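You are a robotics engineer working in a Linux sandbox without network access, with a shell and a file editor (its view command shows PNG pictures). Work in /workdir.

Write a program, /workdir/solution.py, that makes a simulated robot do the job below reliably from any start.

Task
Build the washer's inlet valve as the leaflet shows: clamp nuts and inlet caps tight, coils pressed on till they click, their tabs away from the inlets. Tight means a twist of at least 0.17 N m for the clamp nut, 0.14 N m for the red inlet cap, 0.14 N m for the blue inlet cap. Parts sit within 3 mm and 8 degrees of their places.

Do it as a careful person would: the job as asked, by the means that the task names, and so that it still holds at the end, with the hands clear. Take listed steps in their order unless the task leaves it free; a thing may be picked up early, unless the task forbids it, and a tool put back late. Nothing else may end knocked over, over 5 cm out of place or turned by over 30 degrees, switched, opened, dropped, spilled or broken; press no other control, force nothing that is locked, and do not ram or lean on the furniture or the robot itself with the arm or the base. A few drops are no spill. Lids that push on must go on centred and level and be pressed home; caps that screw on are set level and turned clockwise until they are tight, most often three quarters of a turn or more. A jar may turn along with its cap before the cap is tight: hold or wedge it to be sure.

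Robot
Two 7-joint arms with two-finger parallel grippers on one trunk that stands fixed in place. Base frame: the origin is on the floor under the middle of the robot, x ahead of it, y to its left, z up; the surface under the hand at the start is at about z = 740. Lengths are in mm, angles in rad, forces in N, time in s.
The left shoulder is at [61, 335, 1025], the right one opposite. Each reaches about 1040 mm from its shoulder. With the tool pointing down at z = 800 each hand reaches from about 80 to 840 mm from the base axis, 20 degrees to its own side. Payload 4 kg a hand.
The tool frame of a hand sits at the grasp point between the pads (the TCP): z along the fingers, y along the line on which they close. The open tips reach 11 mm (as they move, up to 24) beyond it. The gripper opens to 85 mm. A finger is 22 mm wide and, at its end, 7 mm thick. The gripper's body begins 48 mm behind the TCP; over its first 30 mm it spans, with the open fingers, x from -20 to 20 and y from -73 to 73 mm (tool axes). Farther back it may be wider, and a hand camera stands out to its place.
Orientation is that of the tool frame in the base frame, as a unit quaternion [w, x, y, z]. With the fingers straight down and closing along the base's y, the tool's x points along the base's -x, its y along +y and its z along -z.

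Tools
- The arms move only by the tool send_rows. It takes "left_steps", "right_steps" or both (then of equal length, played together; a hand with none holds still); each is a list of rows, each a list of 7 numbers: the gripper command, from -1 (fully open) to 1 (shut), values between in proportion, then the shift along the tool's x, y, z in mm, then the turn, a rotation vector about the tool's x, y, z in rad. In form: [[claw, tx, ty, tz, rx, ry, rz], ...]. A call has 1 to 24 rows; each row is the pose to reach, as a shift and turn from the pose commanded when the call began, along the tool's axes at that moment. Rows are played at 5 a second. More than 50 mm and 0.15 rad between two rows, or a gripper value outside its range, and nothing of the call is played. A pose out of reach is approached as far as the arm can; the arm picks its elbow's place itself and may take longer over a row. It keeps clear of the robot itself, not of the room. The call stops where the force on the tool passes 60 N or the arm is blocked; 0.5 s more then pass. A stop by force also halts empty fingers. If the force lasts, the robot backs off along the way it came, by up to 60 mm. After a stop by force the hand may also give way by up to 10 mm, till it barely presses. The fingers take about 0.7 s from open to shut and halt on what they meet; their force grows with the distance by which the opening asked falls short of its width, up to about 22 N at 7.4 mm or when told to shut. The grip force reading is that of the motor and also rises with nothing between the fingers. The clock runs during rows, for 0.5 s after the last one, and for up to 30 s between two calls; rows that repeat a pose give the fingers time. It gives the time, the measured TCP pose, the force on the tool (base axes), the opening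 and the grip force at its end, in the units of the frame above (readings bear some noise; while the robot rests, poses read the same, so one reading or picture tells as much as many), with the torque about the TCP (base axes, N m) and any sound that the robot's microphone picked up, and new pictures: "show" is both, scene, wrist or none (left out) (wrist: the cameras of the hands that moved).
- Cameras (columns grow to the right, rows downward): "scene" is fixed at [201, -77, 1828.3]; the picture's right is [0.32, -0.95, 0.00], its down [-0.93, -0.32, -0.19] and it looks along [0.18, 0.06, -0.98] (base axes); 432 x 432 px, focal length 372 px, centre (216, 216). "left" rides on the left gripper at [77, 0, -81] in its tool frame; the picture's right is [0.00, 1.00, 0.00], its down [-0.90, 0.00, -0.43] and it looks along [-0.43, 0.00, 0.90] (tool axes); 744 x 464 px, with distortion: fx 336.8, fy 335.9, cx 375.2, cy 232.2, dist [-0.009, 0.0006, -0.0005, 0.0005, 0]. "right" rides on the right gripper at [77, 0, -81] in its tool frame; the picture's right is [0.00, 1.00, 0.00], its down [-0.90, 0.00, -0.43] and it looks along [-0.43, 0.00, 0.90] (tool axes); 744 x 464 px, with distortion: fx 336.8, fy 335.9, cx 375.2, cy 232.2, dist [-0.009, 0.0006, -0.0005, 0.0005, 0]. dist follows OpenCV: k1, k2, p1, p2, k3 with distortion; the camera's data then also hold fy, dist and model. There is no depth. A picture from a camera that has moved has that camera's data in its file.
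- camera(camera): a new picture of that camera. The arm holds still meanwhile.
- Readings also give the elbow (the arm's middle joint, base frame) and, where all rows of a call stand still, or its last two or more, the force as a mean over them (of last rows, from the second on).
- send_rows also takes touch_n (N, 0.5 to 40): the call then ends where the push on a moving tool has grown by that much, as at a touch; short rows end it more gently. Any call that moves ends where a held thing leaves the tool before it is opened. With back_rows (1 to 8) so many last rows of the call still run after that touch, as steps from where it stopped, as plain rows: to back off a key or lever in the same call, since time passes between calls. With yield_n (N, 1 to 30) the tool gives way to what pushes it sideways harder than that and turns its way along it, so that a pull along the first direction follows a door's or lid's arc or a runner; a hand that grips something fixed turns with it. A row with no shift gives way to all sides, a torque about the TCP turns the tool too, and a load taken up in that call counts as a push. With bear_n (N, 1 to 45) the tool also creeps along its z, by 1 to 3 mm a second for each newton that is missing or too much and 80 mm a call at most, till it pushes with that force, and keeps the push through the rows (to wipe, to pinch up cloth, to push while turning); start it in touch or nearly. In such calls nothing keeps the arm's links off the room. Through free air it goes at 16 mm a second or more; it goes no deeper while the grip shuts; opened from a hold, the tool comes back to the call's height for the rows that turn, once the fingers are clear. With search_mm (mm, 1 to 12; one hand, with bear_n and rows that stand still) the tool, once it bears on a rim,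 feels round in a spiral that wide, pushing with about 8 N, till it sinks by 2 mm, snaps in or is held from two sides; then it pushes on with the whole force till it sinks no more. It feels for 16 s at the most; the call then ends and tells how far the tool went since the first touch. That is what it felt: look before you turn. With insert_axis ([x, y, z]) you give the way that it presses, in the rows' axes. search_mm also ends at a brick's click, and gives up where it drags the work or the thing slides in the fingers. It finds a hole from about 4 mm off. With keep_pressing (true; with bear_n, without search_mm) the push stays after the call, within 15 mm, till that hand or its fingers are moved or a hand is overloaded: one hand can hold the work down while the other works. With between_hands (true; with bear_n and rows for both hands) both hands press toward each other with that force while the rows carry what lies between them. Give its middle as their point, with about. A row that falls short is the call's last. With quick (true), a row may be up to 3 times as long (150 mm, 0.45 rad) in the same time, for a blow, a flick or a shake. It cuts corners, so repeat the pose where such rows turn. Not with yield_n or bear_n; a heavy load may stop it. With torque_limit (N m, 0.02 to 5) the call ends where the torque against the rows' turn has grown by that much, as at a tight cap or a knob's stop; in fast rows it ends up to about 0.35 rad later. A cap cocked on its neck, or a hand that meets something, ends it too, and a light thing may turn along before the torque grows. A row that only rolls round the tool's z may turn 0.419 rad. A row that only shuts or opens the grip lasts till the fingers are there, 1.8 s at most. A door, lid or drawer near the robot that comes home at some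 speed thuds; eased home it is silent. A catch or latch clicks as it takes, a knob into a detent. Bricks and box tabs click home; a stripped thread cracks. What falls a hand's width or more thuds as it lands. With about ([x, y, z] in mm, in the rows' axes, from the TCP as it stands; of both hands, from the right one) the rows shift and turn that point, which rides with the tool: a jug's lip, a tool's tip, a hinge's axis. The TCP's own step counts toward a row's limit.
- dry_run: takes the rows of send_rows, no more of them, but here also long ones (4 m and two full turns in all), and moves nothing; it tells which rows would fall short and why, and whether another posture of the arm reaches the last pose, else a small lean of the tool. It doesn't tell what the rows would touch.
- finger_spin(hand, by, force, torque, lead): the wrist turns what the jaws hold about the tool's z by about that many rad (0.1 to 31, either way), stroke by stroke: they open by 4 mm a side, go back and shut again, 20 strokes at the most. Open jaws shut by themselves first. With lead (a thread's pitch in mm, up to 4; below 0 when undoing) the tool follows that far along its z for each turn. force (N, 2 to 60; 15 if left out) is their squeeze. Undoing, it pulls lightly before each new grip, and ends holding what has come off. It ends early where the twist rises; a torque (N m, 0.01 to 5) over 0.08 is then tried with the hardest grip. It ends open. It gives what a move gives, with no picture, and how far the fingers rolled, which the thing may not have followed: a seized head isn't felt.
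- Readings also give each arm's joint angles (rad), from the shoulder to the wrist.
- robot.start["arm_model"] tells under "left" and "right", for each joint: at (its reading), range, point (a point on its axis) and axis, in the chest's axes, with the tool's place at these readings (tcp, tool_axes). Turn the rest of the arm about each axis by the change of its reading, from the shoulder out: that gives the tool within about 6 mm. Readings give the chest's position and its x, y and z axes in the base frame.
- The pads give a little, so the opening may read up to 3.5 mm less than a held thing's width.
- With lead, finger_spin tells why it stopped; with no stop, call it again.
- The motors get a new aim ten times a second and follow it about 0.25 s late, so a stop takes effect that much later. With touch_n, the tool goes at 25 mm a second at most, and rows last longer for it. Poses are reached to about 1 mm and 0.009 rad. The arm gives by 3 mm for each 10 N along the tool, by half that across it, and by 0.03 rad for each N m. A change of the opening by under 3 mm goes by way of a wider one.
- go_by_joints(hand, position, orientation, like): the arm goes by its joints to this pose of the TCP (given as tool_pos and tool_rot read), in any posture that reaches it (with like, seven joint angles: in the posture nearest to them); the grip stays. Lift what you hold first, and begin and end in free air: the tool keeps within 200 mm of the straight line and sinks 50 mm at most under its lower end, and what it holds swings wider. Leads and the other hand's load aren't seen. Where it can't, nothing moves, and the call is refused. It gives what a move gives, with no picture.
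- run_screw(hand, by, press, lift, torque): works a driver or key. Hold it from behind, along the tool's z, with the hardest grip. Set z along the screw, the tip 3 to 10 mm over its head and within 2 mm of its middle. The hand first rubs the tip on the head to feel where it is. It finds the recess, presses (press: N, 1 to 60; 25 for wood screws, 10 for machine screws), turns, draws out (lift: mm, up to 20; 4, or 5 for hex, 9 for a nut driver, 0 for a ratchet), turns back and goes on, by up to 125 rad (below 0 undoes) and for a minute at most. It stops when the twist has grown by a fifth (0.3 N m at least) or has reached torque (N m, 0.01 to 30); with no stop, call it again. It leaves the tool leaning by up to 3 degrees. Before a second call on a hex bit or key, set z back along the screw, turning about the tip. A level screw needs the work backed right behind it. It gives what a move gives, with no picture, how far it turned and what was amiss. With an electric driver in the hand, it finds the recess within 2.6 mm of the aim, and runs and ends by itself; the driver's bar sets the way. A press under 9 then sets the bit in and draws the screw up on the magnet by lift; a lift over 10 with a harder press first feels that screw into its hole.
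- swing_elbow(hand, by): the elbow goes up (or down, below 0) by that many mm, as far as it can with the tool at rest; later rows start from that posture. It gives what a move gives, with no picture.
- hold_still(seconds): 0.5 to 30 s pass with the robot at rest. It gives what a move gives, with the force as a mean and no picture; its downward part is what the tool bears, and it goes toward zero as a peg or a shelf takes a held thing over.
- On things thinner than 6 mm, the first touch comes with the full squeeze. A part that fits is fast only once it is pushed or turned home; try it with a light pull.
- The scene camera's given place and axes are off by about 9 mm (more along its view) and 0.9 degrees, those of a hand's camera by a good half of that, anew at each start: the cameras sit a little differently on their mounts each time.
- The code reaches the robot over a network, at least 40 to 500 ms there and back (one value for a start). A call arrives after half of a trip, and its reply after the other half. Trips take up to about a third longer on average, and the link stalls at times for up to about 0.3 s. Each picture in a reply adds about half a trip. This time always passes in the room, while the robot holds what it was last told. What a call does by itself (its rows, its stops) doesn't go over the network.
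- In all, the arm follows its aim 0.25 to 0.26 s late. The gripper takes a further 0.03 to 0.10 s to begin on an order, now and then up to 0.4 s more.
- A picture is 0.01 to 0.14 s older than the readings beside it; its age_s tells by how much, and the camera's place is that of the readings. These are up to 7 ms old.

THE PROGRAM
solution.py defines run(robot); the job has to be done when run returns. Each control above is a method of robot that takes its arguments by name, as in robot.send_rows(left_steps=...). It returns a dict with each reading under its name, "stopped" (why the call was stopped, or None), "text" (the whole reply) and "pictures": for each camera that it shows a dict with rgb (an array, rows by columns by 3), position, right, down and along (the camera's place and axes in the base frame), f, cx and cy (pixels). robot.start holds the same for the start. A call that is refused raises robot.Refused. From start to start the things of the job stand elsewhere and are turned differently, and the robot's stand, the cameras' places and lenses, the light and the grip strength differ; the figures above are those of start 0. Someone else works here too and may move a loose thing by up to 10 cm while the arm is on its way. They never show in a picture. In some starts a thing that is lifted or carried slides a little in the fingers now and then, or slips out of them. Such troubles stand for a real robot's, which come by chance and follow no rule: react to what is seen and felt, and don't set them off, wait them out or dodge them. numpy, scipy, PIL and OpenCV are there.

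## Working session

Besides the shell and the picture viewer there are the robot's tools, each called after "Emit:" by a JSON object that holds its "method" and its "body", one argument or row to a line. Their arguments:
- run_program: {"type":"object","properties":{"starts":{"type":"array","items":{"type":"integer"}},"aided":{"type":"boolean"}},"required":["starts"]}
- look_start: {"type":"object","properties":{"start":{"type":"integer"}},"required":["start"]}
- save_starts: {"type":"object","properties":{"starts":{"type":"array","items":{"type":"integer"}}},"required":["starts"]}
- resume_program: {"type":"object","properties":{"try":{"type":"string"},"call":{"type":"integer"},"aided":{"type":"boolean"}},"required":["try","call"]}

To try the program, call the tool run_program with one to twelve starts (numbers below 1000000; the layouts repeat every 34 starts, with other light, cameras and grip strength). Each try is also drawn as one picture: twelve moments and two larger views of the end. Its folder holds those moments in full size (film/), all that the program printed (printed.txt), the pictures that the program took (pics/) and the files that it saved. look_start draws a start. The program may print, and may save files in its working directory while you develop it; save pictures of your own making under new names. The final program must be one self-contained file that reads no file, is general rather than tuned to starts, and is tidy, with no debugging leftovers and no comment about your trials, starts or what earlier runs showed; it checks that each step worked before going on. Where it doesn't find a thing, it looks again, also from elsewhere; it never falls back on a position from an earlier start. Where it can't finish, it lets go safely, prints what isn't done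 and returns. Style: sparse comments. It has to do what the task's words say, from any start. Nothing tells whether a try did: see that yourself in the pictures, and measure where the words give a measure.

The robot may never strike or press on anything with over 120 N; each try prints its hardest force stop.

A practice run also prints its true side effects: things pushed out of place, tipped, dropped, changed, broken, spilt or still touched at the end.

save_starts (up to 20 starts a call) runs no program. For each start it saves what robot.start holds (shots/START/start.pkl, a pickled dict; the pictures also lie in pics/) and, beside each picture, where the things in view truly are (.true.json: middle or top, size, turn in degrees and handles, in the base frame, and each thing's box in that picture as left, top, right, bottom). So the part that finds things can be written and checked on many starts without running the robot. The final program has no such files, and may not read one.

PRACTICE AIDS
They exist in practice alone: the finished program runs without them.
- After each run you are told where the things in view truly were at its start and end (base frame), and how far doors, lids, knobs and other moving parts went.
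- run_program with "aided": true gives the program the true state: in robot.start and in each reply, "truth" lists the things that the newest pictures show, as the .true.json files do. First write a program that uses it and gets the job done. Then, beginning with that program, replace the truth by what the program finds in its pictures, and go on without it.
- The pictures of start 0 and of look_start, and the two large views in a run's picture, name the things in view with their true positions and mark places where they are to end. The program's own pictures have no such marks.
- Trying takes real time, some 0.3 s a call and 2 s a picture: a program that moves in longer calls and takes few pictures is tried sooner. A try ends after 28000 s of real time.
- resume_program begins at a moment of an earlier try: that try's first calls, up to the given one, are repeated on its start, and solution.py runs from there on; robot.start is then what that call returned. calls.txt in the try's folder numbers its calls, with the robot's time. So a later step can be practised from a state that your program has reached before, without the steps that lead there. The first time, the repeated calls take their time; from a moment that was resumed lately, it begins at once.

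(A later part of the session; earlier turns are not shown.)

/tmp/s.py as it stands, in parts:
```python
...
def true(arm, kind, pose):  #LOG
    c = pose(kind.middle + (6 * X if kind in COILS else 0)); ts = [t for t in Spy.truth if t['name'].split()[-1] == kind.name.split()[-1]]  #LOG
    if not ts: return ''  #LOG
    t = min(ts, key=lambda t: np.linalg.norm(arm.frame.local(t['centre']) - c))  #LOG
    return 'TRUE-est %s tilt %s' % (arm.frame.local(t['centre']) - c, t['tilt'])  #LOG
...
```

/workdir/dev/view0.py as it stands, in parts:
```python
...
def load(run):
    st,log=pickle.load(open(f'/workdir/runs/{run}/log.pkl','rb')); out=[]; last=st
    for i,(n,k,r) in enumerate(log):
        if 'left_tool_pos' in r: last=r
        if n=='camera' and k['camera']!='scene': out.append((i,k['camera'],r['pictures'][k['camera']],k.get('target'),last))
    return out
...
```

```bash
cd /workdir/dev && cat arm.py room.py plan.py log.py
```

```text
from view import *  #DEV


# ---------------------------------------------------------------- arms

UPPER_ARM, FOREARM, WRIST = 420.9, 314.4, 309.4


def facing(yaw, pitch=0.0):
    """Tool axes: fingers down, camera on the robot's side at yaw 0; pitch lowers the camera."""
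    return spin(yaw) @ turn(-Y * np.radians(pitch)) @ DOWN


def lean_and_yaw(R):
    lean = unit(np.array([R[1, 2], -R[0, 2], 0])) * np.arccos(np.clip(-R[2, 2], -1, 1))
    return lean, heading(-(turn(-lean) @ R)[:, 0])


class Arm:
    """One arm. Its poses are told in self.frame, which becomes the valve's once that is found."""

    def __init__(self, robot, name):
        self.robot, self.name = robot, name
        self.side = 1 if name == 'left' else -1
        chest = Pose(robot.start['chest position'], np.array(robot.start['chest axes']).T)
        self.shoulder = self.shoulder_in_base = chest(robot.start['arm_model'][name]['point'][1])
        self.frame, self.mount, self.biases = Pose(), CAMERA, []
        self.opening = 85.0
        self.note(robot.start)

    def note(self, reply):
        def read(key):
            return np.array(reply[f'{self.name}_{key}'], float)
        self.reading = Pose(read('tool_pos'), Rotation.from_quat(np.roll(read('tool_rot'), -1)).as_matrix())
        self.pose = self.frame.inverse() @ self.reading
        self.force, self.gap, self.joints = read('contact_force'), float(read('finger_gap')), read('joint angles')
        return reply

    def reframe(self, change):
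        self.frame, self.pose = self.frame @ change, change.inverse() @ self.pose
        self.shoulder = self.frame.local(self.shoulder_in_base)

    def situate(self, view):
        tool = (view.given @ CAMERA.inverse()).moved(-np.mean(self.biases[:8], 0))
        return view.place(self.frame.inverse() @ tool, self.mount, 16 if self.mount is CAMERA else 3)

    def look(self, picture=None):
        """Takes a picture. The camera's place is steadier than the tool's reading, but for a fixed offset."""
        view = View(picture or self.robot.camera(camera=self.name)['pictures'][self.name], self.gap)
        self.biases.append(view.given.p - self.reading(CAMERA.p))
        self.pose = self.situate(view).tool
        return view

    def posture(self, pose):
        """Joint angles that give this pose with the elbow up, or None beyond the arm's length."""
        wrist = pose.p - WRIST * pose.axis - self.shoulder
        span = np.linalg.norm(wrist)
        if not 262 < span < UPPER_ARM + FOREARM - 8:
            return None
        lift = np.arccos(wrist[2] / span) - np.arccos((UPPER_ARM ** 2 + span ** 2 - FOREARM ** 2) / (2 * UPPER_ARM * span))
        bend = np.arccos((span ** 2 - UPPER_ARM ** 2 - FOREARM ** 2) / (2 * UPPER_ARM * FOREARM))
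        R = (spin(heading(wrist)) @ turn(Y * (lift + bend))).T @ pose.R
        k = 1 if R[0, 2] >= 0 else -1
        return np.array([-self.side * np.radians(heading(self.frame.R @ wrist)), lift, 0, bend,
                         self.side * np.arctan2(k * R[1, 2], k * R[0, 2]), k * np.arccos(np.clip(R[2, 2], -1, 1)),
                         self.side * np.arctan2(k * R[2, 1], -k * R[2, 0]) % (2 * np.pi) - np.pi])

    def bearing(self, pose):
        return heading(pose.p - WRIST * pose.axis - self.shoulder)

    def roll(self, pose):
        """Where the pose lies in the wrist's one turn, 0 to 360 degrees."""
        return self.side * (lean_and_yaw(pose.R)[1] - self.bearing(pose)) % 360

    def reaches(self, pose):
        joints = self.posture(pose)
        return joints is not None and abs(joints[5]) < 1.95 and abs(joints[0]) < 1.6 and 12 < self.roll(pose) < 348

    def effort(self, pose):
        """A cost that grows toward the limits of the joints and toward a straight wrist."""
        joints = self.posture(pose)
        return (max(0, abs(joints[5]) - 1.5) * 6 + max(0, 0.45 - abs(joints[5])) * 12 + max(0, 0.8 - joints[3]) * 5
                + max(0, joints[3] - 2.2) * 6 + abs(joints[4]) + max(0, abs(self.roll(pose) - 180) - 130) / 20)

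    def path(self, start, goal, step=45.0, swing=0.135):
        ends = [np.r_[e.p, lean_and_yaw(e.R)[0], np.radians(self.bearing(e) + self.side * self.roll(e))]
                for e in (start, goal)]
        if abs(ends[1][6] - ends[0][6]) > 6:
            ends[1][6] -= 2 * np.pi * np.sign(ends[1][6] - ends[0][6])
        change = ends[1] - ends[0]
        count = max(np.linalg.norm(change[:3]) / step, (np.linalg.norm(change[3:6]) + abs(change[6])) / swing, 1)
        return [Pose(x[:3], turn(x[3:6]) @ turn(Z * x[6]) @ DOWN)
                for x in np.linspace(*ends, int(np.ceil(count)) + 1)[1:]]

    def rows(self, start, poses):
        rows, last = [], np.zeros(3)
        for pose in poses:
            vector = turn_between(start.R, pose.R)
            last = min(vector, vector - 2 * np.pi * unit(vector), key=lambda v: np.linalg.norm(v - last))
            rows.append([1 - 2 * float(self.opening) / 85, *start.local(pose.p).tolist(), *last.tolist()])
        return {f'{self.name}_steps': rows}

    def can_play(self, poses):
        few = poses[::-(len(poses) // 20 + 1)][::-1]
        try:
            return 'fall short' not in self.robot.dry_run(**self.rows(self.pose, few))['text']
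        except self.robot.Refused:
            return False

    def play(self, poses, **options):
        start, reply = self.pose, None
        for i in range(0, len(poses), 22):
            reply = self.note(self.robot.send_rows(**self.rows(start, poses[i:i + 22]), **options))
            if reply['stopped']:
                break
            start = poses[i:i + 22][-1]
        return reply

    def go(self, goal, step=45.0, **options):
        return self.play(self.path(self.pose, goal, step), **options)

    def settle(self, goal):
        for _ in range(3):
            if np.linalg.norm(goal.p - self.pose.p) > 0.3 or np.linalg.norm(turn_between(goal.R, self.pose.R)) > 0.005:
                self.go(goal, 10, touch_n=6)

    def grip(self, opening):
        self.opening = np.clip(opening, 0, 85)
        return self.play([self.pose])

    def straighten(self):
        """Brings the elbow up and unwinds the joints, the tool ending where it is."""
        like = self.posture(self.pose)
        if like is not None and np.abs(like - self.joints)[:6].max() > 0.6:
            rotation = np.roll(Rotation.from_matrix(self.reading.R).as_quat(), 1)
            self.note(self.robot.go_by_joints(hand=self.name, position=self.reading.p.tolist(),
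                                              orientation=rotation.tolist(), like=like.tolist()))
from arm import *  #DEV


# ---------------------------------------------------------------- keeping clear

CELL, CORNER, CELLS = 2.0, np.array([-340.0, -620.0]), (410, 620)
LOOSE_TOP = 46.0


def crate(xs, ys, zs, step):
    """Points on the faces of a box."""
    axes = [np.linspace(*ends, int((ends[1] - ends[0]) / step) + 2) for ends in (xs, ys, zs)]
    points = lattice(*axes)
    return points[((points == points[0]) | (points == points[-1])).any(1)]


@functools.lru_cache(64)
def hand_points(narrow, wide):
    """Points on the fingers while they close from one gap to the other, and on the rest of the hand."""
    y, tip = wide / 2, tip_reach(narrow)
    fingers = np.vstack([crate((-11, 11), (narrow / 2, y + 7), (tip - 12, tip), 4),
                         crate((-11, 11), (y + 2, y + 13), (tip - 38, tip - 6), 6)])
    links = np.vstack([crate((-20, 20), (y, y + 31), (tip - 52, tip - 38), 12), crate((-20, 20), (0, 73), (-90, -62), 14)])
    barrel = np.array([(r * np.cos(a), r * np.sin(a), z) for a in np.radians(np.arange(0, 360, 24))
                       for r, z in ((25, -50), (38, -100), (40, -130), (46, -170), (46, -220), (50, -270), (55, -330))])
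    rest = [links, links * [1, -1, 1], barrel, crate((-54, -30), (-19, 19), (-122, -82), 14),
            crate((66, 101), (-14, 14), (-115, -78), 14), crate((38, 78), (-46, 46), (-172, -150), 20)]
    return np.vstack([fingers, fingers * [1, -1, 1]]), np.vstack(rest)


def cells(points):
    index = np.clip(np.rint((points[..., :2] - CORNER) / CELL).astype(int), 0, np.array(CELLS) - 1)
    return index[..., 0], index[..., 1]


def stamp(heights, solids, pose, radius):
    """Raises a height map to the top of some solids."""
    low, high = cells(pose.p - radius), cells(pose.p + radius)
    window = heights[low[0]:high[0] + 1, low[1]:high[1] + 1]
    spots = CORNER + CELL * lattice(np.arange(low[0], high[0] + 1), np.arange(low[1], high[1] + 1))
    eye = pose.p + 3e4 * Z
    rays = unit(np.c_[spots, np.zeros(len(spots))] - eye)
    depth = np.concatenate([cast(solids, pose.local(eye), rays[i:i + 8000] @ pose.R)[0] for i in range(0, len(rays), 8000)])
    np.maximum(window, (eye[2] + depth * rays[:, 2]).reshape(window.shape), out=window)


def fixed_heights(leaflet):
    heights = np.full(CELLS, TABLE_Z, np.float32)
    stamp(heights, BOARD + RINGS, Pose(), 360)
    stamp(heights, VALVE, Pose(), 125)
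    if leaflet:
        stamp(heights, LEAFLET, leaflet, 340)
    else:
        heights[:] = np.maximum(heights, (1.73 * (CORNER[0] + CELL * np.arange(CELLS[0]) - 130))[:, None].clip(max=260))
    return heights


class Room:
    """How high things stand around the valve, widened by several margins."""

    def __init__(self, heights):
        self.maps = {margin: cv2.dilate(heights, cv2.getStructuringElement(cv2.MORPH_ELLIPSE, (margin + 1,) * 2))
                     for margin in (0, 2, 4, 8)}
        self.maps[16] = np.maximum(cv2.dilate(heights, np.ones((17, 17), np.uint8)), LOOSE_TOP)
        self.bare = CELL * cv2.distanceTransform(np.uint8(np.abs(heights) < 0.5), cv2.DIST_L2, 3)

    def above(self, points, margin):
        return (points[..., 2] - self.maps[margin][cells(points)]).min()

    def spare(self, pose, narrow, wide):
        """The widest margin that the hand keeps at a pose; below 0 if it would touch something."""
        fingers, rest = (pose(points) for points in hand_points(round(narrow), round(wide)))
        if self.above(rest, 4) < 4:
            return -1
        for margin in (8, 4, 2, 0):
            if self.above(fingers, margin) > 0.6:
                return min(margin, 8 if self.above(rest, 8) > 10 else 2)
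        return -1

    def headroom(self, pose, gap, load=()):
        """The height of the hand and its load over all that may stand beneath."""
        fingers, rest = hand_points(round(gap), round(gap))
        return self.above(pose(np.vstack([fingers[::5], rest, *load])), 16)

    def route(self, arm, goal, load=()):
        """Poses that lead up, across and down to the goal, or None."""
        gap = min(max(arm.opening, arm.gap), 85)
        start = arm.pose
        ends = [end.moved(Z * max(0, 14 - self.headroom(end, gap, load))) for end in (start, goal)]
        for draw, lift in ((0, 0), (0, 25), (0, 50), (60, 30), (0, 90), (120, 60), (-80, 60), (-160, 120), (60, 160)):
            stops = [ends[0], ends[1]]
            if lift:
                direct = arm.path(*ends, step=20)
                stops[1:1] = [pose.moved(lift * Z + draw * unit((arm.shoulder - pose.p) * [1, 1, 0]))
                              for pose in (direct[len(direct) // 5], direct[len(direct) * 4 // 5])]
            legs = list(zip(stops, stops[1:]))
            checks = [pose for leg in legs for pose in arm.path(*leg, step=20)]
            if all(self.headroom(pose, gap, load) > 10 for pose in checks) and all(
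                    arm.posture(pose) is not None for pose in checks):
                poses = [pose for leg in legs for pose in arm.path(*leg)]
                if ends[0].p[2] > start.p[2]:
                    poses = arm.path(start, ends[0], 20) + [ends[0]] + poses
                if ends[1].p[2] > goal.p[2]:
                    poses += [ends[1]] * 2 + arm.path(ends[1], goal, 15)
                if arm.can_play(poses):
                    return poses
        return None
from room import *  #DEV
from clues import *  #DEV


# ---------------------------------------------------------------- planning

MOST_LEAN = 64
PAD_SPOTS = lattice(np.arange(-15, 15.1, 1.5), [0], np.arange(-24, 10, 1.5))


class Move:
    """A way to take a part: tool is the TCP's pose and width the part's there.

    rest is the tilt at which it is to be set down on the mat, or None if it goes straight to its seat.
    """

    def __init__(self, arm, part, tool, width, opening, rest=None):
        self.arm, self.part, self.tool, self.width, self.opening, self.rest = arm, part, tool, width, opening, rest
        self.held = tool.inverse() @ part.pose


def way_up(tool):
    """The steepest direction in which the open fingers slide off what is between them."""
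    return unit(Z - tool.R[2, 1] * tool.R[:, 1])


def breadth(kind, held):
    return 2 * np.abs(held(kind.hull)[:, 1]).max()


def clear_opening(arm, room, kind, tool, held, width):
    """The opening with which the hand best gets to a pose, and a cost for how tight that is."""
    if not (arm.reaches(tool) and arm.reaches(tool.moved(80 * way_up(tool)))):
        return 0, np.inf
    passing = held(kind.skin) - np.arange(0, 50, 7)[:, None, None] * (way_up(tool) @ tool.R)
    passing = passing[(np.abs(passing[..., 0]) < 14) & (passing[..., 2] < tip_reach(width) + 2.5)]
    options = [(0, np.inf)]
    for extra in (14, 10, 7, 4):
        opening = min(85, 2 * np.abs(passing[:, 1]).max(initial=width / 2) + extra)
        margin = min(room.spare(tool.moved(h * way_up(tool)), width, opening) for h in (0, 20))
        if margin >= 0:
            options.append((opening, 1.5 * max(0, 5 - margin) + 40 / extra))
        if margin >= 4:
            break
    return min(options, key=lambda option: option[1])


def seat_tools(arm, room, seat, held, width):
    """(cost, pose) for each pose of the tool that puts the held part on its seat, best first."""
    options = []
    for yaw in range(0, 360, 15 if seat.kind.turned else 180 if seat.kind is PLATE else 360):
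        tool = seat.pose @ Pose(R=spin(yaw)) @ held.inverse()
        if arm.reaches(tool) and arm.reaches(tool.moved(60 * Z)):
            margin = room.spare(tool.moved(Z), width, width + 6)
            options.append((abs(arm.roll(tool) - 180) / 45 - min(margin, 4) + 20 * (margin < 0), tool))
    return sorted(options, key=lambda option: option[0])


def strain(arm, tool):
    """A cost for working far across the body, and for changing the hand's place or turn."""
    return (max(0, -arm.side * tool.p[1]) / 40 + min(np.linalg.norm(tool.p - arm.pose.p), 300) / 300
            + min(np.linalg.norm(turn_between(arm.pose.R, tool.R)), 0.5) * 2)


def top_holds(kind):
    """(cost, pose of the tool in the part's frame) for each hold from above, best first."""
    radius, _, top = kind.bands[0]
    if kind is PLATE:
        holds = [(yaw, shift, abs(shift) / 4) for yaw in (90, 270) for shift in (0, 12, -12, 24, -24)]
    elif kind.turned:
        holds = [(yaw, 0, 0) for yaw in range(0, 360, 15)]
    else:
        holds = [(yaw + skew, 0, abs(skew) / 4) for yaw in (0, 180) for skew in (0, 12, -12)]
    return [(cost + rise, Pose((0, shift, kind.tips + rise + tip_reach(2 * radius)), facing(yaw)))
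            for rise in (0, 2.5, 5, 6.5) if kind.tips + rise < top - 3.3 for yaw, shift, cost in holds]


def takers(arms, room, seat):
    """The arms that can put a part on this seat."""
    holds = top_holds(seat.kind)
    return [arm for arm in arms if seat_tools(arm, room, seat, holds[0][1].inverse(), 0)
            or seat_tools(arm, room, seat, Pose(R=spin(180)) @ holds[0][1].inverse(), 0)]


def direct_move(arms, room, part, seat):
    """The best hold from above with which an upright part can go straight to its seat."""
    kind, width, options = part.kind, 2 * part.kind.bands[0][0], []
    for arm in takers(arms, room, seat) if angle(part.pose.axis, Z) < (25 if kind is PLATE else 1) else ():
        for cost, hold in top_holds(kind):
            tool = part.pose @ hold
            if arm.reaches(tool):
                options.append((cost + strain(arm, tool) + arm.effort(tool), arm, tool, hold.inverse()))
    best, move = np.inf, None
    for cost, arm, tool, held in sorted(options, key=lambda option: option[0]):
        if cost < best:
            opening, tightness = clear_opening(arm, room, kind, tool, held, width)
            if cost + tightness < best and (kind.turned or seat_tools(arm, room, seat, held, width)):
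                best, move = cost + tightness, Move(arm, part, tool, width, opening)
    return move


def viewpoints(arm, room, target, distances):
    """Poses from which the arm's camera looks straight at a spot."""
    poses = [Pose(target, facing(yaw, pitch)) @ Pose(-CAMERA.p - distance * CAMERA.axis)
             for distance in distances for yaw in range(0, 360, 30) for pitch in (-25, -5, 15, 28)]
    return [pose for pose in poses if arm.reaches(pose) and arm.effort(pose) < 4 and room.headroom(pose, 85) > 14]


def pad_places(kind, R):
    """Rows (place of the TCP, width, cost) of the holds that the pads can take with tool axes R, in the part's frame."""
    rows, skin = [], kind.skin @ R
    for radius, low, high in kind.bands:
        tip, heights = tip_reach(2 * radius), np.linspace(low, high, 24)
        line = heights[:, None] * R[2]
        places = line.mean(0) - PAD_SPOTS - tip * Z
        q = line - places[:, None]
        on_pad = (np.abs(q[..., 0]) < 11) & (q[..., 2] < tip)
        overlap = on_pad.mean(1) * (high - low)
        off_middle = np.abs(on_pad @ heights / np.maximum(on_pad.sum(1), 1) - kind.middle[2])
        q = skin[np.abs(skin[:, 1]) > radius + 0.3] - places[:, None]
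        good = (overlap > 4.4) & ~((np.abs(q[..., 0]) < 13) & (q[..., 2] < tip + 2)).any(1)
        cost = 40 / np.clip(overlap, 1, 14) + off_middle / 6 + np.abs(PAD_SPOTS[:, 0]) / 20
        rows.append(np.c_[places @ R.T, np.full(len(places), 2 * radius), cost][good])
    return np.vstack(rows)


def resting(kind, held, tilt):
    """The tool's pose that rests the held part at this tilt on level ground, its middle over the origin."""
    pitch = np.degrees(np.arctan2(held.axis[0], -held.axis[2]))
    pitch = min(((pitch + sign * tilt + 180) % 360 - 180 for sign in (1, -1)), key=abs)
    R = facing(0, -pitch)
    return Pose(-(R @ held(kind.middle)) * [1, 1, 0] - (held(kind.hull) @ R[2]).min() * Z, R)


def rests(room, move, takers):
    """Poses of the tool that set the held part down on bare mat within reach of a taker, best first."""
    arm, kind, held = move.arm, move.part.kind, move.held
    spots = lattice(np.arange(-170, 81, 15), np.arange(-330, 331, 15), [0])
    free = room.bare[cells(spots)]
    span = np.min([np.linalg.norm((spots - taker.shoulder)[:, :2], axis=1) for taker in takers], 0)
    cost = np.linalg.norm(spots - move.part.centre, axis=1) / 12 - np.minimum(free, 55) + (span - 600).clip(0) / 3
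    tool = resting(kind, held, move.rest or 0)
    for spot in [spots[i] for i in np.argsort(cost) if free[i] > min(kind.radius, 22) + 10 and span[i] < 690][:80]:
        tools = [pose for pose in (Pose(spot, spin(yaw)) @ tool for yaw in range(0, 360, 30)) if arm.reaches(pose)]
        for pose in sorted(tools, key=arm.effort):
            if (room.above((pose @ held)(kind.skin), 8) > -1 and arm.reaches(pose.moved(80 * Z))
                    and room.spare(pose, move.width, min(85, breadth(kind, held) + 10)) >= 4):
                yield pose


def side_moves(arms, room, part, tilt):
    """Moves, best first, that take a part as it lies and let it be set down at a tilt."""
    kind, options = part.kind, []
    level = heading(part.pose.R[2]) if angle(part.pose.axis, Z) > 1 else 0
    for yaw, pitch in lattice(level + np.arange(0, 360, 11.25), np.arange(-180, 180, 7.5)):
        R = facing(yaw, pitch)
        world = part.pose.R @ R
        down = resting(kind, Pose(R=R.T), tilt)
        leans = np.array([angle(world[:, 2], -Z), angle(down.axis, -Z)])
        if leans.max() > MOST_LEAN or abs(world[2, 1]) > 0.6:
            continue
        rows = pad_places(kind, R)
        y, tip = rows[:, 3:4] / 2, tip_reach(rows[:, 3:4])
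        ends = lattice((-11, 0, 11), (-1, 1), (0, 7, 14))
        corners = np.stack(np.broadcast_arrays(ends[:, 0], ends[:, 1] * (y + ends[:, 2]), tip), -1) @ R.T + rows[:, None, :3]
        points = part.pose(corners)
        good = ((points[..., 2] - room.maps[2][cells(points)]).min(1) > 1.0) & (down(corners @ R)[..., 2].min(1) > 2.0)
        if good.any():
            *place, width, cost = rows[good][rows[good, 4].argmin()]
            cost += ((leans / 35) ** 2).sum() + 8 * abs(world[2, 1])
            if tilt and kind in COILS:  # A tab that lies sideways is in the way of the next hold.
                rise = 90 - angle(down.R @ R[0], Z)
                cost += 0.8 * min(abs(rise + 28), max(0, 65 - rise))
            options.append((cost, Pose(place, R), width))
    moves = []
    for cost, hold, width in options:
        for arm in arms:
            tool = part.pose @ hold
            opening, tightness = clear_opening(arm, room, kind, tool, hold.inverse(), width)
            if opening:
                moves.append((cost + tightness + strain(arm, tool) + arm.effort(tool),
                              Move(arm, part, tool, width, opening, tilt)))
    return [move for _, move in sorted(moves, key=lambda option: option[0])]


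def good_rests(arms, room, move, seat):
    """Where to set the part down so that it can go on from there: to its seat, or from its side to its foot."""
    kind = move.part.kind
    for tool in itertools.islice(rests(room, move, seat and not move.rest and takers(arms, room, seat) or arms), 120):
        part = Part(kind, tool @ move.held)
        if move.rest:
            ahead = Pose(part.centre + 8 * Z, facing(heading(part.pose.axis) + 180, kind.lying / 2)).nudged((0, 0, -22, 0, 0, 0))
            good = any(arm.reaches(pose) and arm.effort(pose) < 2 and room.spare(pose, 10, 50) >= 2
                       for arm in arms for pose in (ahead, ahead @ Pose(R=spin(180))))
        else:
            good = not seat or direct_move(arms, room, part, seat)
        if good:
            yield tool


def best_move(arms, room, part, seat=None):
    """The next move that brings a part nearer to its seat; with no seat, one that gets it out of the way."""
    move = seat and direct_move(arms, room, part, seat)
    for tilt in () if move else (0, part.kind.lying):
        for option in side_moves(arms, room, part, tilt)[:10]:
            if next(good_rests(arms, room, option, seat), None):
                return option
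    return move
import pickle, time, resource, os  #LOG
np.set_printoptions(precision=1, suppress=True, linewidth=200)  #LOG
class Spy:  #LOG
    truth, calls, clock, last = [], 0, 0, None  #LOG
    def __init__(self, robot): self.r = robot  #LOG
    def __getattr__(self, name):  #LOG
        a = getattr(self.r, name)  #LOG
        if name in ('start', 'Refused'): return a  #LOG
        def call(**k):  #LOG
            Spy.calls += 1; r = a(**k); Spy.truth = r.get('truth') or Spy.truth; Spy.clock = r.get('time', Spy.clock); Spy.last = r  #LOG
            if r.get('stopped') and 'by as much as was asked' not in r['stopped'] or r.get('heard'): log('   !', name, r.get('stopped'), r.get('heard'))  #LOG
            return r  #LOG
        return call  #LOG
def log(*a):  #LOG
    with open('log.txt', 'a') as f: print('%d %.0f' % (Spy.calls, Spy.clock), ' '.join(' '.join('%.2f' % x if isinstance(x, float) else str(x) for x in a).split()), file=f)  #LOG
def tell(part):  #LOG
    return '%s %s tilt %.0f sc %.0f fit %.2f lead %.0f' % (part.kind.name, part.centre, angle(part.pose.axis, Z), part.score, part.fit, part.lead)  #LOG
def true(arm, kind, pose):  #LOG
    c = pose(kind.middle + (6 * X if kind in COILS else 0)); ts = [t for t in Spy.truth if t['name'].split()[-1] == kind.name.split()[-1]]  #LOG
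    if not ts: return ''  #LOG
    t = min(ts, key=lambda t: np.linalg.norm(arm.frame.local(t['centre']) - c))  #LOG
    return 'TRUE-est %s tilt %s' % (arm.frame.local(t['centre']) - c, t['tilt'])  #LOG
def dump(tag, views=(), **k):  #LOG
    pack = lambda x: (x.p, x.R) if isinstance(x, Pose) else KINDS.index(x) if isinstance(x, Kind) else (KINDS.index(x.kind), x.pose.p, x.pose.R) if isinstance(x, Part) else [pack(y) for y in x] if isinstance(x, list) else x  #LOG
    V = [dict(png=cv2.imencode('.png', v.rgb)[1], f=v.f, c=v.c, gap=v.gap, tool=pack(v.tool), mount=pack(v.tool.inverse() @ v.pose)) for v in views]  #LOG
    with open('dump.pkl', 'ab') as f: pickle.dump(dict(tag=tag, call=Spy.calls, views=V, truth=Spy.truth, **{a: pack(b) for a, b in k.items()}), f)  #LOG
```

```bash
cd /workdir/dev && cat dd.py lg.sh tp.py tv.py ty.py data.py; ls ../runs; ls ../start0/pics; du -sh ../runs; df -h /workdir | tail -1; free -m
```

```text
from data import *
from plan import *
def P(x): return Pose(*x)
def PT(x): return Part(KINDS[x[0]],Pose(x[1],x[2]))
def views(d): return [unpack(v,P(v['mount'])) for v in d['views']]
def dumps(run,tags=None):
    with open(f'/workdir/runs/{run}/dump.pkl','rb') as f:
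        while True:
            try: d=pickle.load(f)
            except EOFError: return
            if not tags or d['tag'] in tags: d['run']=run; yield d
def runs(prefix): return sorted(os.path.basename(d) for d in glob.glob(f'/workdir/runs/{prefix}_*') if os.path.exists(d+'/dump.pkl'))
def over(v,kind,pose,half=28,px=300,step=1.5): return crop(v,pose(kind.middle),half,px,pose(outline(kind.solids,pose.local(v.pose.p),step)[0]))
#!/bin/bash
# lg.sh run pattern [maxbytes] [width]
grep -E -- "$2" /workdir/runs/$1/log.txt | sed 's/\[ /[/g; s/\. / /g; s/\.\]/]/g; s/ \]/]/g; s/-0\([] ]\)/0\1/g; s/; the commanded pose.*one//; s/TRUE-est/T/; s/ None$//' | cut -c1-${4:-150} | head -c ${3:-4000}
from dbg import *
from plan import *
class Fake:
    start=pickle.load(open('/workdir/shots/0/start.pkl','rb'))
def setup(s):
    arms=[Arm(Fake,h) for h in ('left','right')]
    for a in arms:
        a.reframe(Pose([*TV[s%34],752])); a.pose=Pose(a.frame.local([340,a.side*470,1060]),facing(a.side*90))
    return arms
def room_of(fixed,parts):
    h=fixed.copy()
    for p in parts: stamp(h,p.kind.solids,p.pose,p.kind.radius*2)
    return Room(h)
if __name__=='__main__':
  for s in map(int,sys.argv[1:]):
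    arms=setup(s); fixed=fixed_heights(LF[s]); P=found(s)
    for p in P:
        settled(p)
    done=[]
    for seat in SEATS:
        c=[p for p in P if p.kind is seat.kind]
        if not c: continue
        p=c[0]; P.remove(p); room=room_of(fixed,P+done); t=time.time()
        m=direct_move(arms,room,p,seat)
        if m:
            st=seat_tools(m.arm,room,seat,m.held,m.width); mg=room.spare(m.tool,m.width,m.opening)
            if mg<2 or st[0][0]>5: print(s,p.kind.name,'direct margin',mg,round(m.opening-m.width),'seat cost %.1f'%st[0][0])
        else:
            m=best_move(arms,room,p,seat)
            if m:
                r=next(good_rests(arms,room,m,seat))
                print(s,p.kind.name,p.centre.round(),'tilt %.0f'%angle(p.pose.axis,Z),m.arm.name,'rest',m.rest,'lean %.0f->%.0f'%(angle(m.tool.axis,-Z),angle(r.axis,-Z)),'roll %.0f'%np.degrees(np.arcsin(m.tool.R[2,1])),'w',m.width,'eff %.1f %.1f'%(m.arm.effort(m.tool),m.arm.effort(r)),(r@m.held).p.round(),'res %.0f'%angle((r@m.held).axis,Z),'%.1fs'%(time.time()-t))
            else: print(s,p.kind.name,p.centre.round(),'tilt %.0f'%angle(p.pose.axis,Z),'NONE')
        done.append(seat)
from dd import *
import collections
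pos=collections.defaultdict(list); neg=collections.defaultdict(list)
def fitv(v,seat,fitted):
    k=seat.kind; scr=[(VALVE,Pose())]+[(p.kind.solids,p.pose) for p in fitted]
    return refine(k,seat.pose,[v],(4,3,2),scr,firmness=(1,1,1e3,30,30,1e6 if k.turned else .1))
for r in runs(sys.argv[1]):
  for d in dumps(r,['verify']):
    v=views(d)[0]; n=len(d['fitted']); seat=SEATS[n]
    p,s=fitv(v,seat,SEATS[:n]); pos[seat.kind.name].append((s,np.linalg.norm(p.p-seat.pose.p)))
    if n<18 and v.sees(SEATS[n+1].centre)[0]:
        p,s=fitv(v,SEATS[n+1],SEATS[:n+1]); neg[SEATS[n+1].kind.name].append((s,np.linalg.norm(p.p-SEATS[n+1].pose.p)))
for k in pos:
    a=np.array(pos[k]); b=np.array(neg[k] or [(0,0)]); print(k,'pos min %.2f maxoff %.1f'%(a[:,0].min(),a[:,1].max()),'neg',np.sort(b[:,0])[::-1][:5])
# coil yaw in the hand
for r in runs(sys.argv[1]):
  for d in dumps(r,['held']):
    k=KINDS[d['kind']]; h=P(d['held'])
    if k in COILS and h.axis[2]<-.999:
        v=views(d)[0]; pose=v.tool@h
        q,s=refine(k,pose,[v],(5,3,2),firmness=(3,3,1e3,1e3,1e3,.02))
        t=[t for t in d['truth'] if t['name'].split()[0]==k.name.split()[0] and 'coil' in t['name']][0]
        print(r[4:],k.name,'tab x %.0f'%h.R[0,0],'nominal %.1f fit %.1f true %.0f'%(heading(pose.R[:,0]),heading(q.R[:,0]),t['yaw']+90),'%.2f'%s)
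from dd import *
T=[]
for r in runs(sys.argv[1]):
  for d in dumps(r,['held','measure','verify']):
    k=KINDS[d['kind']] if d['tag']=='held' else PT(d['found']).kind if d['tag']=='measure' else PT(d['seat']).kind
    if k not in COILS: continue
    t=[t for t in d['truth'] if t['name'].split()[0]==k.name.split()[0] and 'coil' in t['name']]
    if not t or t[0]['tilt']>5: continue
    w=lambda a:(a+180)%360-180
    if d['tag']=='measure': print('\n',r[4:],k.name,'meas err %.1f'%w(heading(PT(d['found']).pose.R[:,0])-t[0]['yaw']-90),end=' ')
    elif d['tag']=='held':
        v=views(d)[0]; h=P(d['held']); print('skew %.0f held err %.1f'%(heading(h.R[:,0]),w(heading((v.tool@h).R[:,0])-t[0]['yaw']-90)),end=' ')
        if h.R[0,0]>.5 and len(T)<3: T.append(crop(v,(v.tool@h)([17,0,17]),20,400,(lambda p:p(outline(k.solids,p.local(v.pose.p),1.2)[0]))(v.tool@h@Pose(R=spin(t[0]['yaw']+90-heading((v.tool@h).R[:,0]))))))
    else: print('final',t[0]['yaw']+90,end='')
grid(T,3)
import os; os.environ['OMP_NUM_THREADS']=os.environ['OPENBLAS_NUM_THREADS']='1'
from room import *
import pickle,glob,json,time,sys
np.set_printoptions(precision=2,suppress=True,linewidth=200)
RUNS={int(d.split('start')[1]):d for d in sorted(glob.glob('/workdir/runs/01[23]_start*'))}
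TV=np.load('/workdir/dev/truevalves.npy')
def unpack(d,mount):
    v=View.__new__(View); v.rgb=cv2.imdecode(d['png'],1); v.f,v.c,v.gap=d['f'],d['c'],d['gap']; v.size=v.rgb.shape[1::-1]
    return v.place(Pose(*d['tool']),mount)
def survey(s,cal=True):
    L=pickle.load(open(RUNS[s]+'/survey.pkl','rb')); out={}
    C=pickle.load(open('/workdir/dev/cal2.pkl','rb')) if cal else None
    for h,d in L.items():
        m=Pose(*d['mount']); f=Pose(*d['frame']); V=[unpack(x,m) for x in d['views']]
        if cal:
            ch,m=C[s,h]; f=f@ch
            for v in V: v.place(ch.inverse()@v.tool,m)
        out[h]=(f,m,V)
    return out
def truth(s):
    T={}
    for c in ('scene','left','right'):
        for t in json.load(open(f'/workdir/shots/{s%34}/pics/000_{c}.true.json'))['things']:
            if 'valve' not in t['name']: T[(t['name'],*t['centre'])]=dict(t,c=np.array(t['centre'])-[*TV[s%34],752])
    return list(T.values())
def crop(v,centre,half,px=200,P=(),img=None,gamma=0.8):
    u=v.project(np.array(centre,float)); s=px/(2*half*v.f[0]/v.pose.local(centre)[2])
    A=np.array([[1/s,0,u[0]-px/2/s],[0,1/s,u[1]-px/2/s]])
    im=cv2.warpAffine(v.rgb[...,::-1] if img is None else img,A,(px,px),flags=cv2.INTER_CUBIC|cv2.WARP_INVERSE_MAP)
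    im=(255*(im/255.)**gamma).astype('uint8')
    if im.ndim==2: im=np.dstack([im]*3)
    if len(P):
        for q in (v.project(P)-u)*s+px/2:
            if abs(q).max()<2*px: cv2.circle(im,tuple(int(x*16) for x in q),10,(255,0,255),-1,cv2.LINE_AA,4)
    return np.ascontiguousarray(im[::-1,::-1])
def grid(T,n,name='/workdir/tmp/a.png'):
    T=list(T)
    while len(T)%n: T.append(T[0]*0)
    cv2.imwrite(name,np.vstack([np.hstack(T[i:i+n]) for i in range(0,len(T),n)]))
def kind_of(name):
    import parts as P
    n=name.split()
    if 'coil' in n: return {'red':P.RED_COIL,'green':P.GREEN_COIL,'blue':P.BLUE_COIL}[n[0]]
    if 'cap' in n: return {'red':P.RED_CAP,'blue':P.BLUE_CAP}[n[0]]
    return {'diaphragm':P.DIAPHRAGM,'plunger':P.PLUNGER,'guide':P.GUIDE,'plate':P.PLATE,'nut':P.NUT,'screen':P.SCREEN}[n[-1]]
def true_pose(t):
    k=kind_of(t['name']); R=spin(t['yaw']+(90 if 'coil' in k.name else 90 if 'plate' in k.name else 0))
    return Pose([*t['c'][:2],t['foot_top_z'][0]-752],R)@Pose((-6 if 'coil' in k.name else 0,0,0))
LF=pickle.load(open('/workdir/dev/leaf.pkl','rb'))
003_start0
004_start0
005_start0
006_start1
006_start19
006_start4
006_start6
007_start0
008_start11
009_start11
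010_start11
011_start11
012_start11
012_start17
013_start1
013_start16
013_start19
013_start2
013_start21
013_start25
013_start28
013_start33
013_start4
013_start6
013_start7
013_start8
014_start0
014_start11
014_start19
014_start4
015_start0
000_left.json
000_left.png
000_right.json
000_right.png
000_scene.json
000_scene.png
1.2G	../runs
/dev/vda        252G  2.9G   79G   4% /
               total        used        free      shared  buff/cache   available
Mem:            3984         333        3345          13         530        3651
Swap:              0           0           0
```

```bash
cd /workdir/dev && ./lg.sh 014_start19 'seat|touch|press|spin|!|SETBACK' 9000 130
```

```text
104 149 == seat 0 diaphragm
158 283 touch diaphragm [0.4 -1.1 2.8] entry 3.20 F [-0.3 0.1 0.5]
159 285 press 5 {} [0.4 -0.9 2.5] F [-2.1 1.2 5.1]
160 296 ! send_rows stopped in row 6 (left hand): it sank and bears again, or is held from two sides
160 296 press 6 {'search_mm': 2.5} [0.3 -0.1 -0.1] F [-0.3 -0.7 0.7]
163 300 == seat 1 diaphragm
208 388 ! send_rows stopped in row 8 (left hand): the held thing left the tool
208 388 SETBACK stopped in row 8 (left hand): the held thing left the tool
274 510 touch diaphragm [0.8 -0.4 2.1] entry 3.20 F [-0.4 0.6 -0.3]
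275 512 press 5 {} [0.7 -0.4 2] F [-2.7 2.4 6.9]
276 520 ! send_rows stopped in row 6 (left hand): it sank and bears again, or is held from two sides
276 520 press 6 {'search_mm': 2.5} [-1.3 0.6 -0.1] F [0.8 -0.7 2.2]
280 525 == seat 2 diaphragm
335 630 touch diaphragm [-0.4 -0.3 0.1] entry 3.20 F [-1.6 0.6 0]
336 633 press 5 {} [-0.3 -0.3 0] F [-0.8 0 5.4]
340 639 == seat 3 plunger
386 724 touch plunger [0.1 0 -0.6] entry 5.20 F [0 0.1 0.4]
387 727 press 5 {} [0.4 -0.1 -0.8] F [1.1 -0.3 3.6]
391 732 == seat 4 plunger
413 771 touch plunger [-0.1 -0.4 -0.1] entry 5.20 F [0.1 0.3 0.7]
414 774 press 5 {} [0.2 -0.6 -0.3] F [-0.7 0.7 4.5]
418 780 == seat 5 plunger
440 820 touch plunger [0.4 -0.6 2.4] entry 5.20 F [0.2 0.2 -0.1]
441 822 press 5 {} [0.7 -0.6 -0.5] F [-1.7 0.8 4.5]
445 828 == seat 6 plunger guide
467 869 touch plunger guide [0.4 0.6 0.8] entry 15.30 F [-0.9 -1.8 0.2]
468 871 press 5 {} [0.3 0.6 0.7] F [-1.1 0.6 5.3]
472 877 == seat 7 plunger guide
494 919 touch plunger guide [0.8 -0.5 1.4] entry 15.30 F [0.2 -0.7 0.1]
495 921 press 5 {} [1.3 -0.9 1.3] F [-1.3 1.7 5.9]
499 927 == seat 8 plunger guide
554 1033 touch plunger guide [1.1 0.3 0.6] entry 15.30 F [0.1 0.3 0.1]
555 1035 press 5 {} [1.2 0.2 0.5] F [-0.5 0.7 5.2]
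559 1041 == seat 9 retainer plate
584 1088 touch retainer plate [-0.5 -0.8 0] entry 28.55 F [0.7 -0.1 -2.1]
585 1090 press 5 {} [-0.2 -0.6 0] F [-1.5 -0.1 2.3]
589 1097 == seat 10 clamp nut
625 1168 SETBACK the clamp nut is no longer where it was seen
658 1233 touch clamp nut [0 0.1 2] entry 5.30 F [0.1 0.4 0.9]
659 1235 press 5 {} [0 0.2 1.8] F [-2.9 -0.1 4.2]
660 1241 ! send_rows stopped in row 6 (left hand): it sank and bears again, or is held from two sides
660 1241 press 6 {'search_mm': 2.5} [-2.1 0.7 -2.9] F [-0.3 0.1 0]
661 1305 spin -2.80 15.88 6 37.50 [0.5 -0.4 0.6]
662 1365 spin -3.30 12.57 5 37.50 [0.6 -0.6 0.3]
663 1428 ! finger_spin the twist at the wrist rose to the torque asked for
663 1428 spin -4.80 9.63 6 36.40 [-0.7 -0.2 0.1]
665 1431 == seat 11 clamp nut
689 1473 touch clamp nut [0.2 -0.6 -0.4] entry 5.30 F [-0.3 -0.1 0.9]
690 1475 press 5 {} [0.1 -0.6 -0.4] F [-0.4 -0.9 5.2]
691 1538 spin -1.80 15.71 6 37.10 [0.8 0 -0.5]
692 1611 spin -3.90 15.71 6 37.10 [-0.2 -0.1 0.4]
693 1660 ! finger_spin the twist at the wrist rose to the torque asked for
693 1660 spin -3.70 6.49 5 37.10 [-0.1 -0.1 0.4]
695 1663 == seat 12 red coil
720 1714 ! send_rows stopped in row 2 (right hand): the force on the tool changed by as much as was asked; the commanded pose now 
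720 1714 touch red coil [1.1 -0.2 0.2] entry 28.30 F [1.7 0.6 -0.4]
721 1716 press 5 {} [1.1 -0.2 0.2] F [-1.3 -1.1 5.2]
722 1718 press 9 {} [1.1 -0.2 0.2] F [-3 -3 9.1]
723 1721 press 14 {} [1.1 -0.2 0.2] F [-4.3 -3 14.4]
724 1723 press 22 {} [1.1 -0.2 0.2] F [-6.2 -6.4 21.7]
728 1729 == seat 13 green coil
784 1834 ! send_rows stopped in row 22 (right hand): the force on the tool changed by as much as was asked; the commanded pose now
784 1834 touch green coil [0.9 -0.3 0.2] entry 28.30 F [0.1 0.5 -0.4]
785 1836 press 5 {} [0.9 -0.3 0.2] F [-2.2 -1.2 4.7]
786 1838 press 9 {} [1 -0.3 0.2] F [-4.1 -1.7 7.4]
787 1840 press 14 {} [0.9 -0.2 0.2] F [-6 -1.9 14.1]
788 1842 press 22 {} [0.9 -0.2 0.2] F [-9.1 -5.3 21.9]
792 1849 == seat 14 blue coil
815 1892 touch blue coil [1.1 0.5 18.6] entry 28.30 F [1 -0.8 -0.5]
816 1894 press 5 {} [0.9 0.5 8.7] F [1.7 -3.6 0.1]
817 1897 ! send_rows stopped in row 6 (right hand): it sank and bears again, or is held from two sides snap
817 1897 press 6 {'search_mm': 2.5} [1.5 0.1 0] F [1.2 -1.6 0.1] snap
820 1902 == seat 15 filter screen
876 2020 touch filter screen [0.6 -0.3 0.2] entry 11.00 F [0.9 -0.7 0.9]
877 2022 press 5 {} [0.8 -0.3 0.1] F [-1.2 0.9 4.4]
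881 2028 == seat 16 filter screen
905 2072 touch filter screen [-0.3 -0.4 0.3] entry 11.00 F [0.1 -1.1 0.8]
906 2074 press 5 {} [-0.2 0 0.1] F [-0.5 -3.8 5]
910 2080 == seat 17 red inlet cap
932 2119 touch red inlet cap [1.5 0.2 8.4] entry 10.10 F [1.4 -0.8 -0.4]
933 2121 press 5 {} [1 -0.1 1.6] F [4.1 -0.8 0.4]
934 2139 press 6 {'search_mm': 2.5} [1.3 -0.3 1.5] F [0.4 -0.6 6.4]
935 2204 spin -2.00 15.18 6 51.40 [0.2 0 0.4]
936 2226 ! finger_spin the twist at the wrist rose to the torque asked for
936 2226 spin -1.50 0.04 2 51.40 [0.4 -0.3 -0.2]
938 2230 == seat 18 blue inlet cap
995 2340 touch blue inlet cap [1.1 0.2 9.9] entry 10.10 F [1.6 0.5 -0.3]
996 2342 press 5 {} [1.3 0.1 9.4] F [2.8 1.1 4.3]
997 2345 ! send_rows stopped in row 6 (right hand): it sank and bears again, or is held from two sides
997 2345 press 6 {'search_mm': 2.5} [1.5 0.3 1.6] F [0.3 0.6 0.4]
998 2419 ! finger_spin the twist at the wrist rose to the torque asked for
998 2419 spin -3.40 15.04 7 51.20 [-2.1 0.3 -0.1]
```

```bash
cd /workdir/dev && ./lg.sh 014_start0 'touch|press|spin|!|SETBACK' 6500 130 | tail -48; python3 -c "
import json
for t in json.load(open('/workdir/shots/0/pics/000_scene.true.json'))['things'][:40]:
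    print({k:v for k,v in t.items() if k not in('box','handles')})
" | cut -c1-220 | head -8
```

```text
352 545 press 5 {} [0.7 -0.4 -0.5] F [-1.2 0.5 5.2]
378 583 touch plunger guide [0.2 -0.1 6.5] entry 15.30 F [0.2 0.5 1.3]
379 584 press 5 {} [0.4 -0.3 -0.4] F [-0.8 0.3 5.8]
408 628 touch retainer plate [-0.3 0.1 0.4] entry 28.55 F [0.2 -0.1 -2.2]
409 630 press 5 {} [-0.1 0.2 0.4] F [-2.6 -0.2 2.5]
435 666 touch clamp nut [0.4 0.3 3.3] entry 5.30 F [-0.5 0.4 -0.8]
436 668 press 5 {} [0.5 0.1 2.4] F [-1.5 -1.3 4]
437 674 ! send_rows stopped in row 6 (right hand): it sank and bears again, or is held from two sides
437 674 press 6 {'search_mm': 2.5} [-0.4 -0.8 -2.8] F [-0.2 -0.1 0.6]
438 736 spin -1.10 15.71 6 37.70 [0.4 0 -0.2]
439 807 spin -2.70 15.71 6 37.70 [0.1 -0.5 0.1]
440 870 spin -4.30 8.45 7 37.70 [0.8 -0.6 -0.7]
441 883 ! finger_spin the twist at the wrist rose to the torque asked for
441 883 spin -4.30 0.49 2 36.70 [-0.5 1.4 -0.1]
466 918 touch clamp nut [0.1 0.4 2.1] entry 5.30 F [0.3 0.9 -0.6]
467 920 press 5 {} [-0.6 -0.2 -2.9] F [-2.8 -3.2 5.6]
468 982 spin -4.40 15.88 6 37.40 [0.2 -0.1 1.3]
469 1054 spin -7.90 15.71 6 37.40 [-0.6 -1.2 0.5]
470 1102 ! finger_spin the twist at the wrist rose to the torque asked for
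470 1102 spin -9.20 6.49 5 36.30 [-0.3 0.8 0.1]
588 1287 ! send_rows stopped in row 3 (right hand): the force on the tool changed by as much as was asked; the commanded pose now 
588 1287 touch red coil [1.2 -0.1 -0.2] entry 28.30 F [3.3 -0.1 -1.5]
589 1289 press 5 {} [1.1 -0.1 -0.2] F [3.7 -2.4 3.9]
590 1291 press 9 {} [1.1 0 -0.2] F [-0.1 -3.9 6.7]
591 1293 press 14 {} [1 -0.2 -1.2] F [-1.3 -4 12.8]
592 1295 press 22 {} [1.4 0 -9.8] F [-1.3 -5.2 21]
608 1322 SETBACK the green coil was not caught as meant
641 1366 touch green coil [0.3 -0.2 25.5] entry 28.30 F [1.9 0.4 -0.9]
642 1367 press 5 {} [-0.1 -0.3 16] F [3.4 2 0.1]
643 1371 ! send_rows stopped in row 6 (right hand): it sank and bears again, or is held from two sides snap
643 1371 press 6 {'search_mm': 2.5} [1 -0.2 -0.3] F [1.3 0.5 -0.6] snap
668 1405 touch blue coil [-0.3 0.3 25.9] entry 28.30 F [-0.2 0.3 -0.2]
669 1406 press 5 {} [-0.4 0.2 13.7] F [-0.5 -0.5 -0.4]
670 1409 ! send_rows stopped in row 6 (right hand): it sank and bears again, or is held from two sides snap
670 1409 press 6 {'search_mm': 2.5} [-0.7 -0.2 0.3] F [0.3 1.1 -0.1] snap
695 1446 touch filter screen [0.3 -0.9 -0.4] entry 11.00 F [-0.1 0 -0.1]
696 1448 press 5 {} [0.6 -0.6 -0.5] F [-1.4 -0.9 5.1]
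722 1485 touch filter screen [0.1 0.1 -0.2] entry 11.00 F [-0.8 -1.4 -0.1]
723 1487 press 5 {} [0 0.1 -0.2] F [-1.1 -1.1 3.8]
749 1524 touch red inlet cap [0.7 0.1 1] entry 10.10 F [1.1 0.1 1.6]
750 1526 press 5 {} [0.6 0.1 1] F [1.4 -2.2 5.2]
751 1589 spin -3.80 15.53 6 52.40 [1 0.4 -0.1]
752 1611 ! finger_spin the twist at the wrist rose to the torque asked for
752 1611 spin -3.60 0.04 2 51.40 [0.4 0.5 0]
776 1645 touch blue inlet cap [0 -0.3 1.5] entry 10.10 F [1.1 0.5 0]
777 1647 press 5 {} [0 -0.3 1.4] F [-1.5 -0.5 5.5]
778 1721 ! finger_spin the twist at the wrist rose to the torque asked for
778 1721 spin -3.30 15.39 7 51.60 [-0.4 0.1 -0.5]
{'name': 'rubber diaphragm', 'centre': [456.0, 376.0, 746.0], 'size': [24.0, 24.0, 12.0], 'yaw': -55.0, 'tilt': 0, 'foot_top_z': [740.0, 752.0]}
{'name': 'steel plunger', 'centre': [447.0, 326.0, 752.0], 'size': [8.0, 8.0, 25.0], 'yaw': 0.0, 'tilt': 0, 'foot_top_z': [740.0, 765.0]}
{'name': 'plunger guide', 'centre': [448.0, 281.0, 774.0], 'size': [33.0, 33.0, 44.0], 'yaw': -110.0, 'tilt': 0, 'foot_top_z': [752.0, 796.0]}
{'name': 'steel plunger', 'centre': [441.0, 90.0, 764.0], 'size': [8.0, 8.0, 25.0], 'yaw': -115.0, 'tilt': 0, 'foot_top_z': [752.0, 777.0]}
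{'name': 'plunger guide', 'centre': [542.0, 338.0, 762.0], 'size': [33.0, 33.0, 44.0], 'yaw': -122.0, 'tilt': 0, 'foot_top_z': [740.0, 784.0]}
{'name': 'rubber diaphragm', 'centre': [626.0, 109.0, 758.0], 'size': [24.0, 24.0, 12.0], 'yaw': -52.0, 'tilt': 0, 'foot_top_z': [752.0, 764.0]}
{'name': 'steel plunger', 'centre': [659.0, 199.0, 752.0], 'size': [8.0, 8.0, 25.0], 'yaw': 114.0, 'tilt': 0, 'foot_top_z': [740.0, 765.0]}
{'name': 'plunger guide', 'centre': [320.0, 104.0, 767.0], 'size': [33.0, 33.0, 44.0], 'yaw': -109.0, 'tilt': 25, 'foot_top_z': [738.0, 796.0]}
```

```bash
cd /workdir/runs/014_start19 && ls && ls film | head -20 && wc -c printed.txt && tail -c 1500 printed.txt; ls pics | wc -l; cd ../015_start0; ls; cat /workdir/solution.py
```

```text
calls.txt
dump.pkl
film
film.png
log.txt
pics
printed.txt
solution.py
00_0s.png
01_56s.png
02_108s.png
03_200s.png
04_334s.png
05_520s.png
06_716s.png
07_936s.png
08_1159s.png
09_1539s.png
10_1940s.png
11_2430s.png
190 printed.txt
diaphragm: stopped in row 8 (left hand): the held thing left the tool; the commanded pose is now the measured one
clamp nut: the clamp nut is no longer where it was seen
The valve is built.
340
calls.txt
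film
film.png
pics
printed.txt
solution.py
import numpy as np
def run(robot):
    def show(tag):
        r=robot.camera(camera='left')
        print(tag,[(t['name'][-9:],t['centre'],t['tilt'],t['foot_top_z']) for t in r['truth'] if abs(t['centre'][0]-560)<6 and abs(t['centre'][1]-8)<6])
    def go(rows,**k):
        r=robot.send_rows(left_steps=rows,**k); print(r['left_tool_pos'],r['left_contact_force'],r['left_finger_gap'],r['stopped'],r.get('heard'))
    show('pressed')
    go([[1,0,0,0,0,0,0]]*6,bear_n=9); show('9N')
    go([[1,0,0,-3,0,0,0]]*2); show('relieved')
    go([[0.65,0,0,0,0,0,0]]*3); show('open')
```

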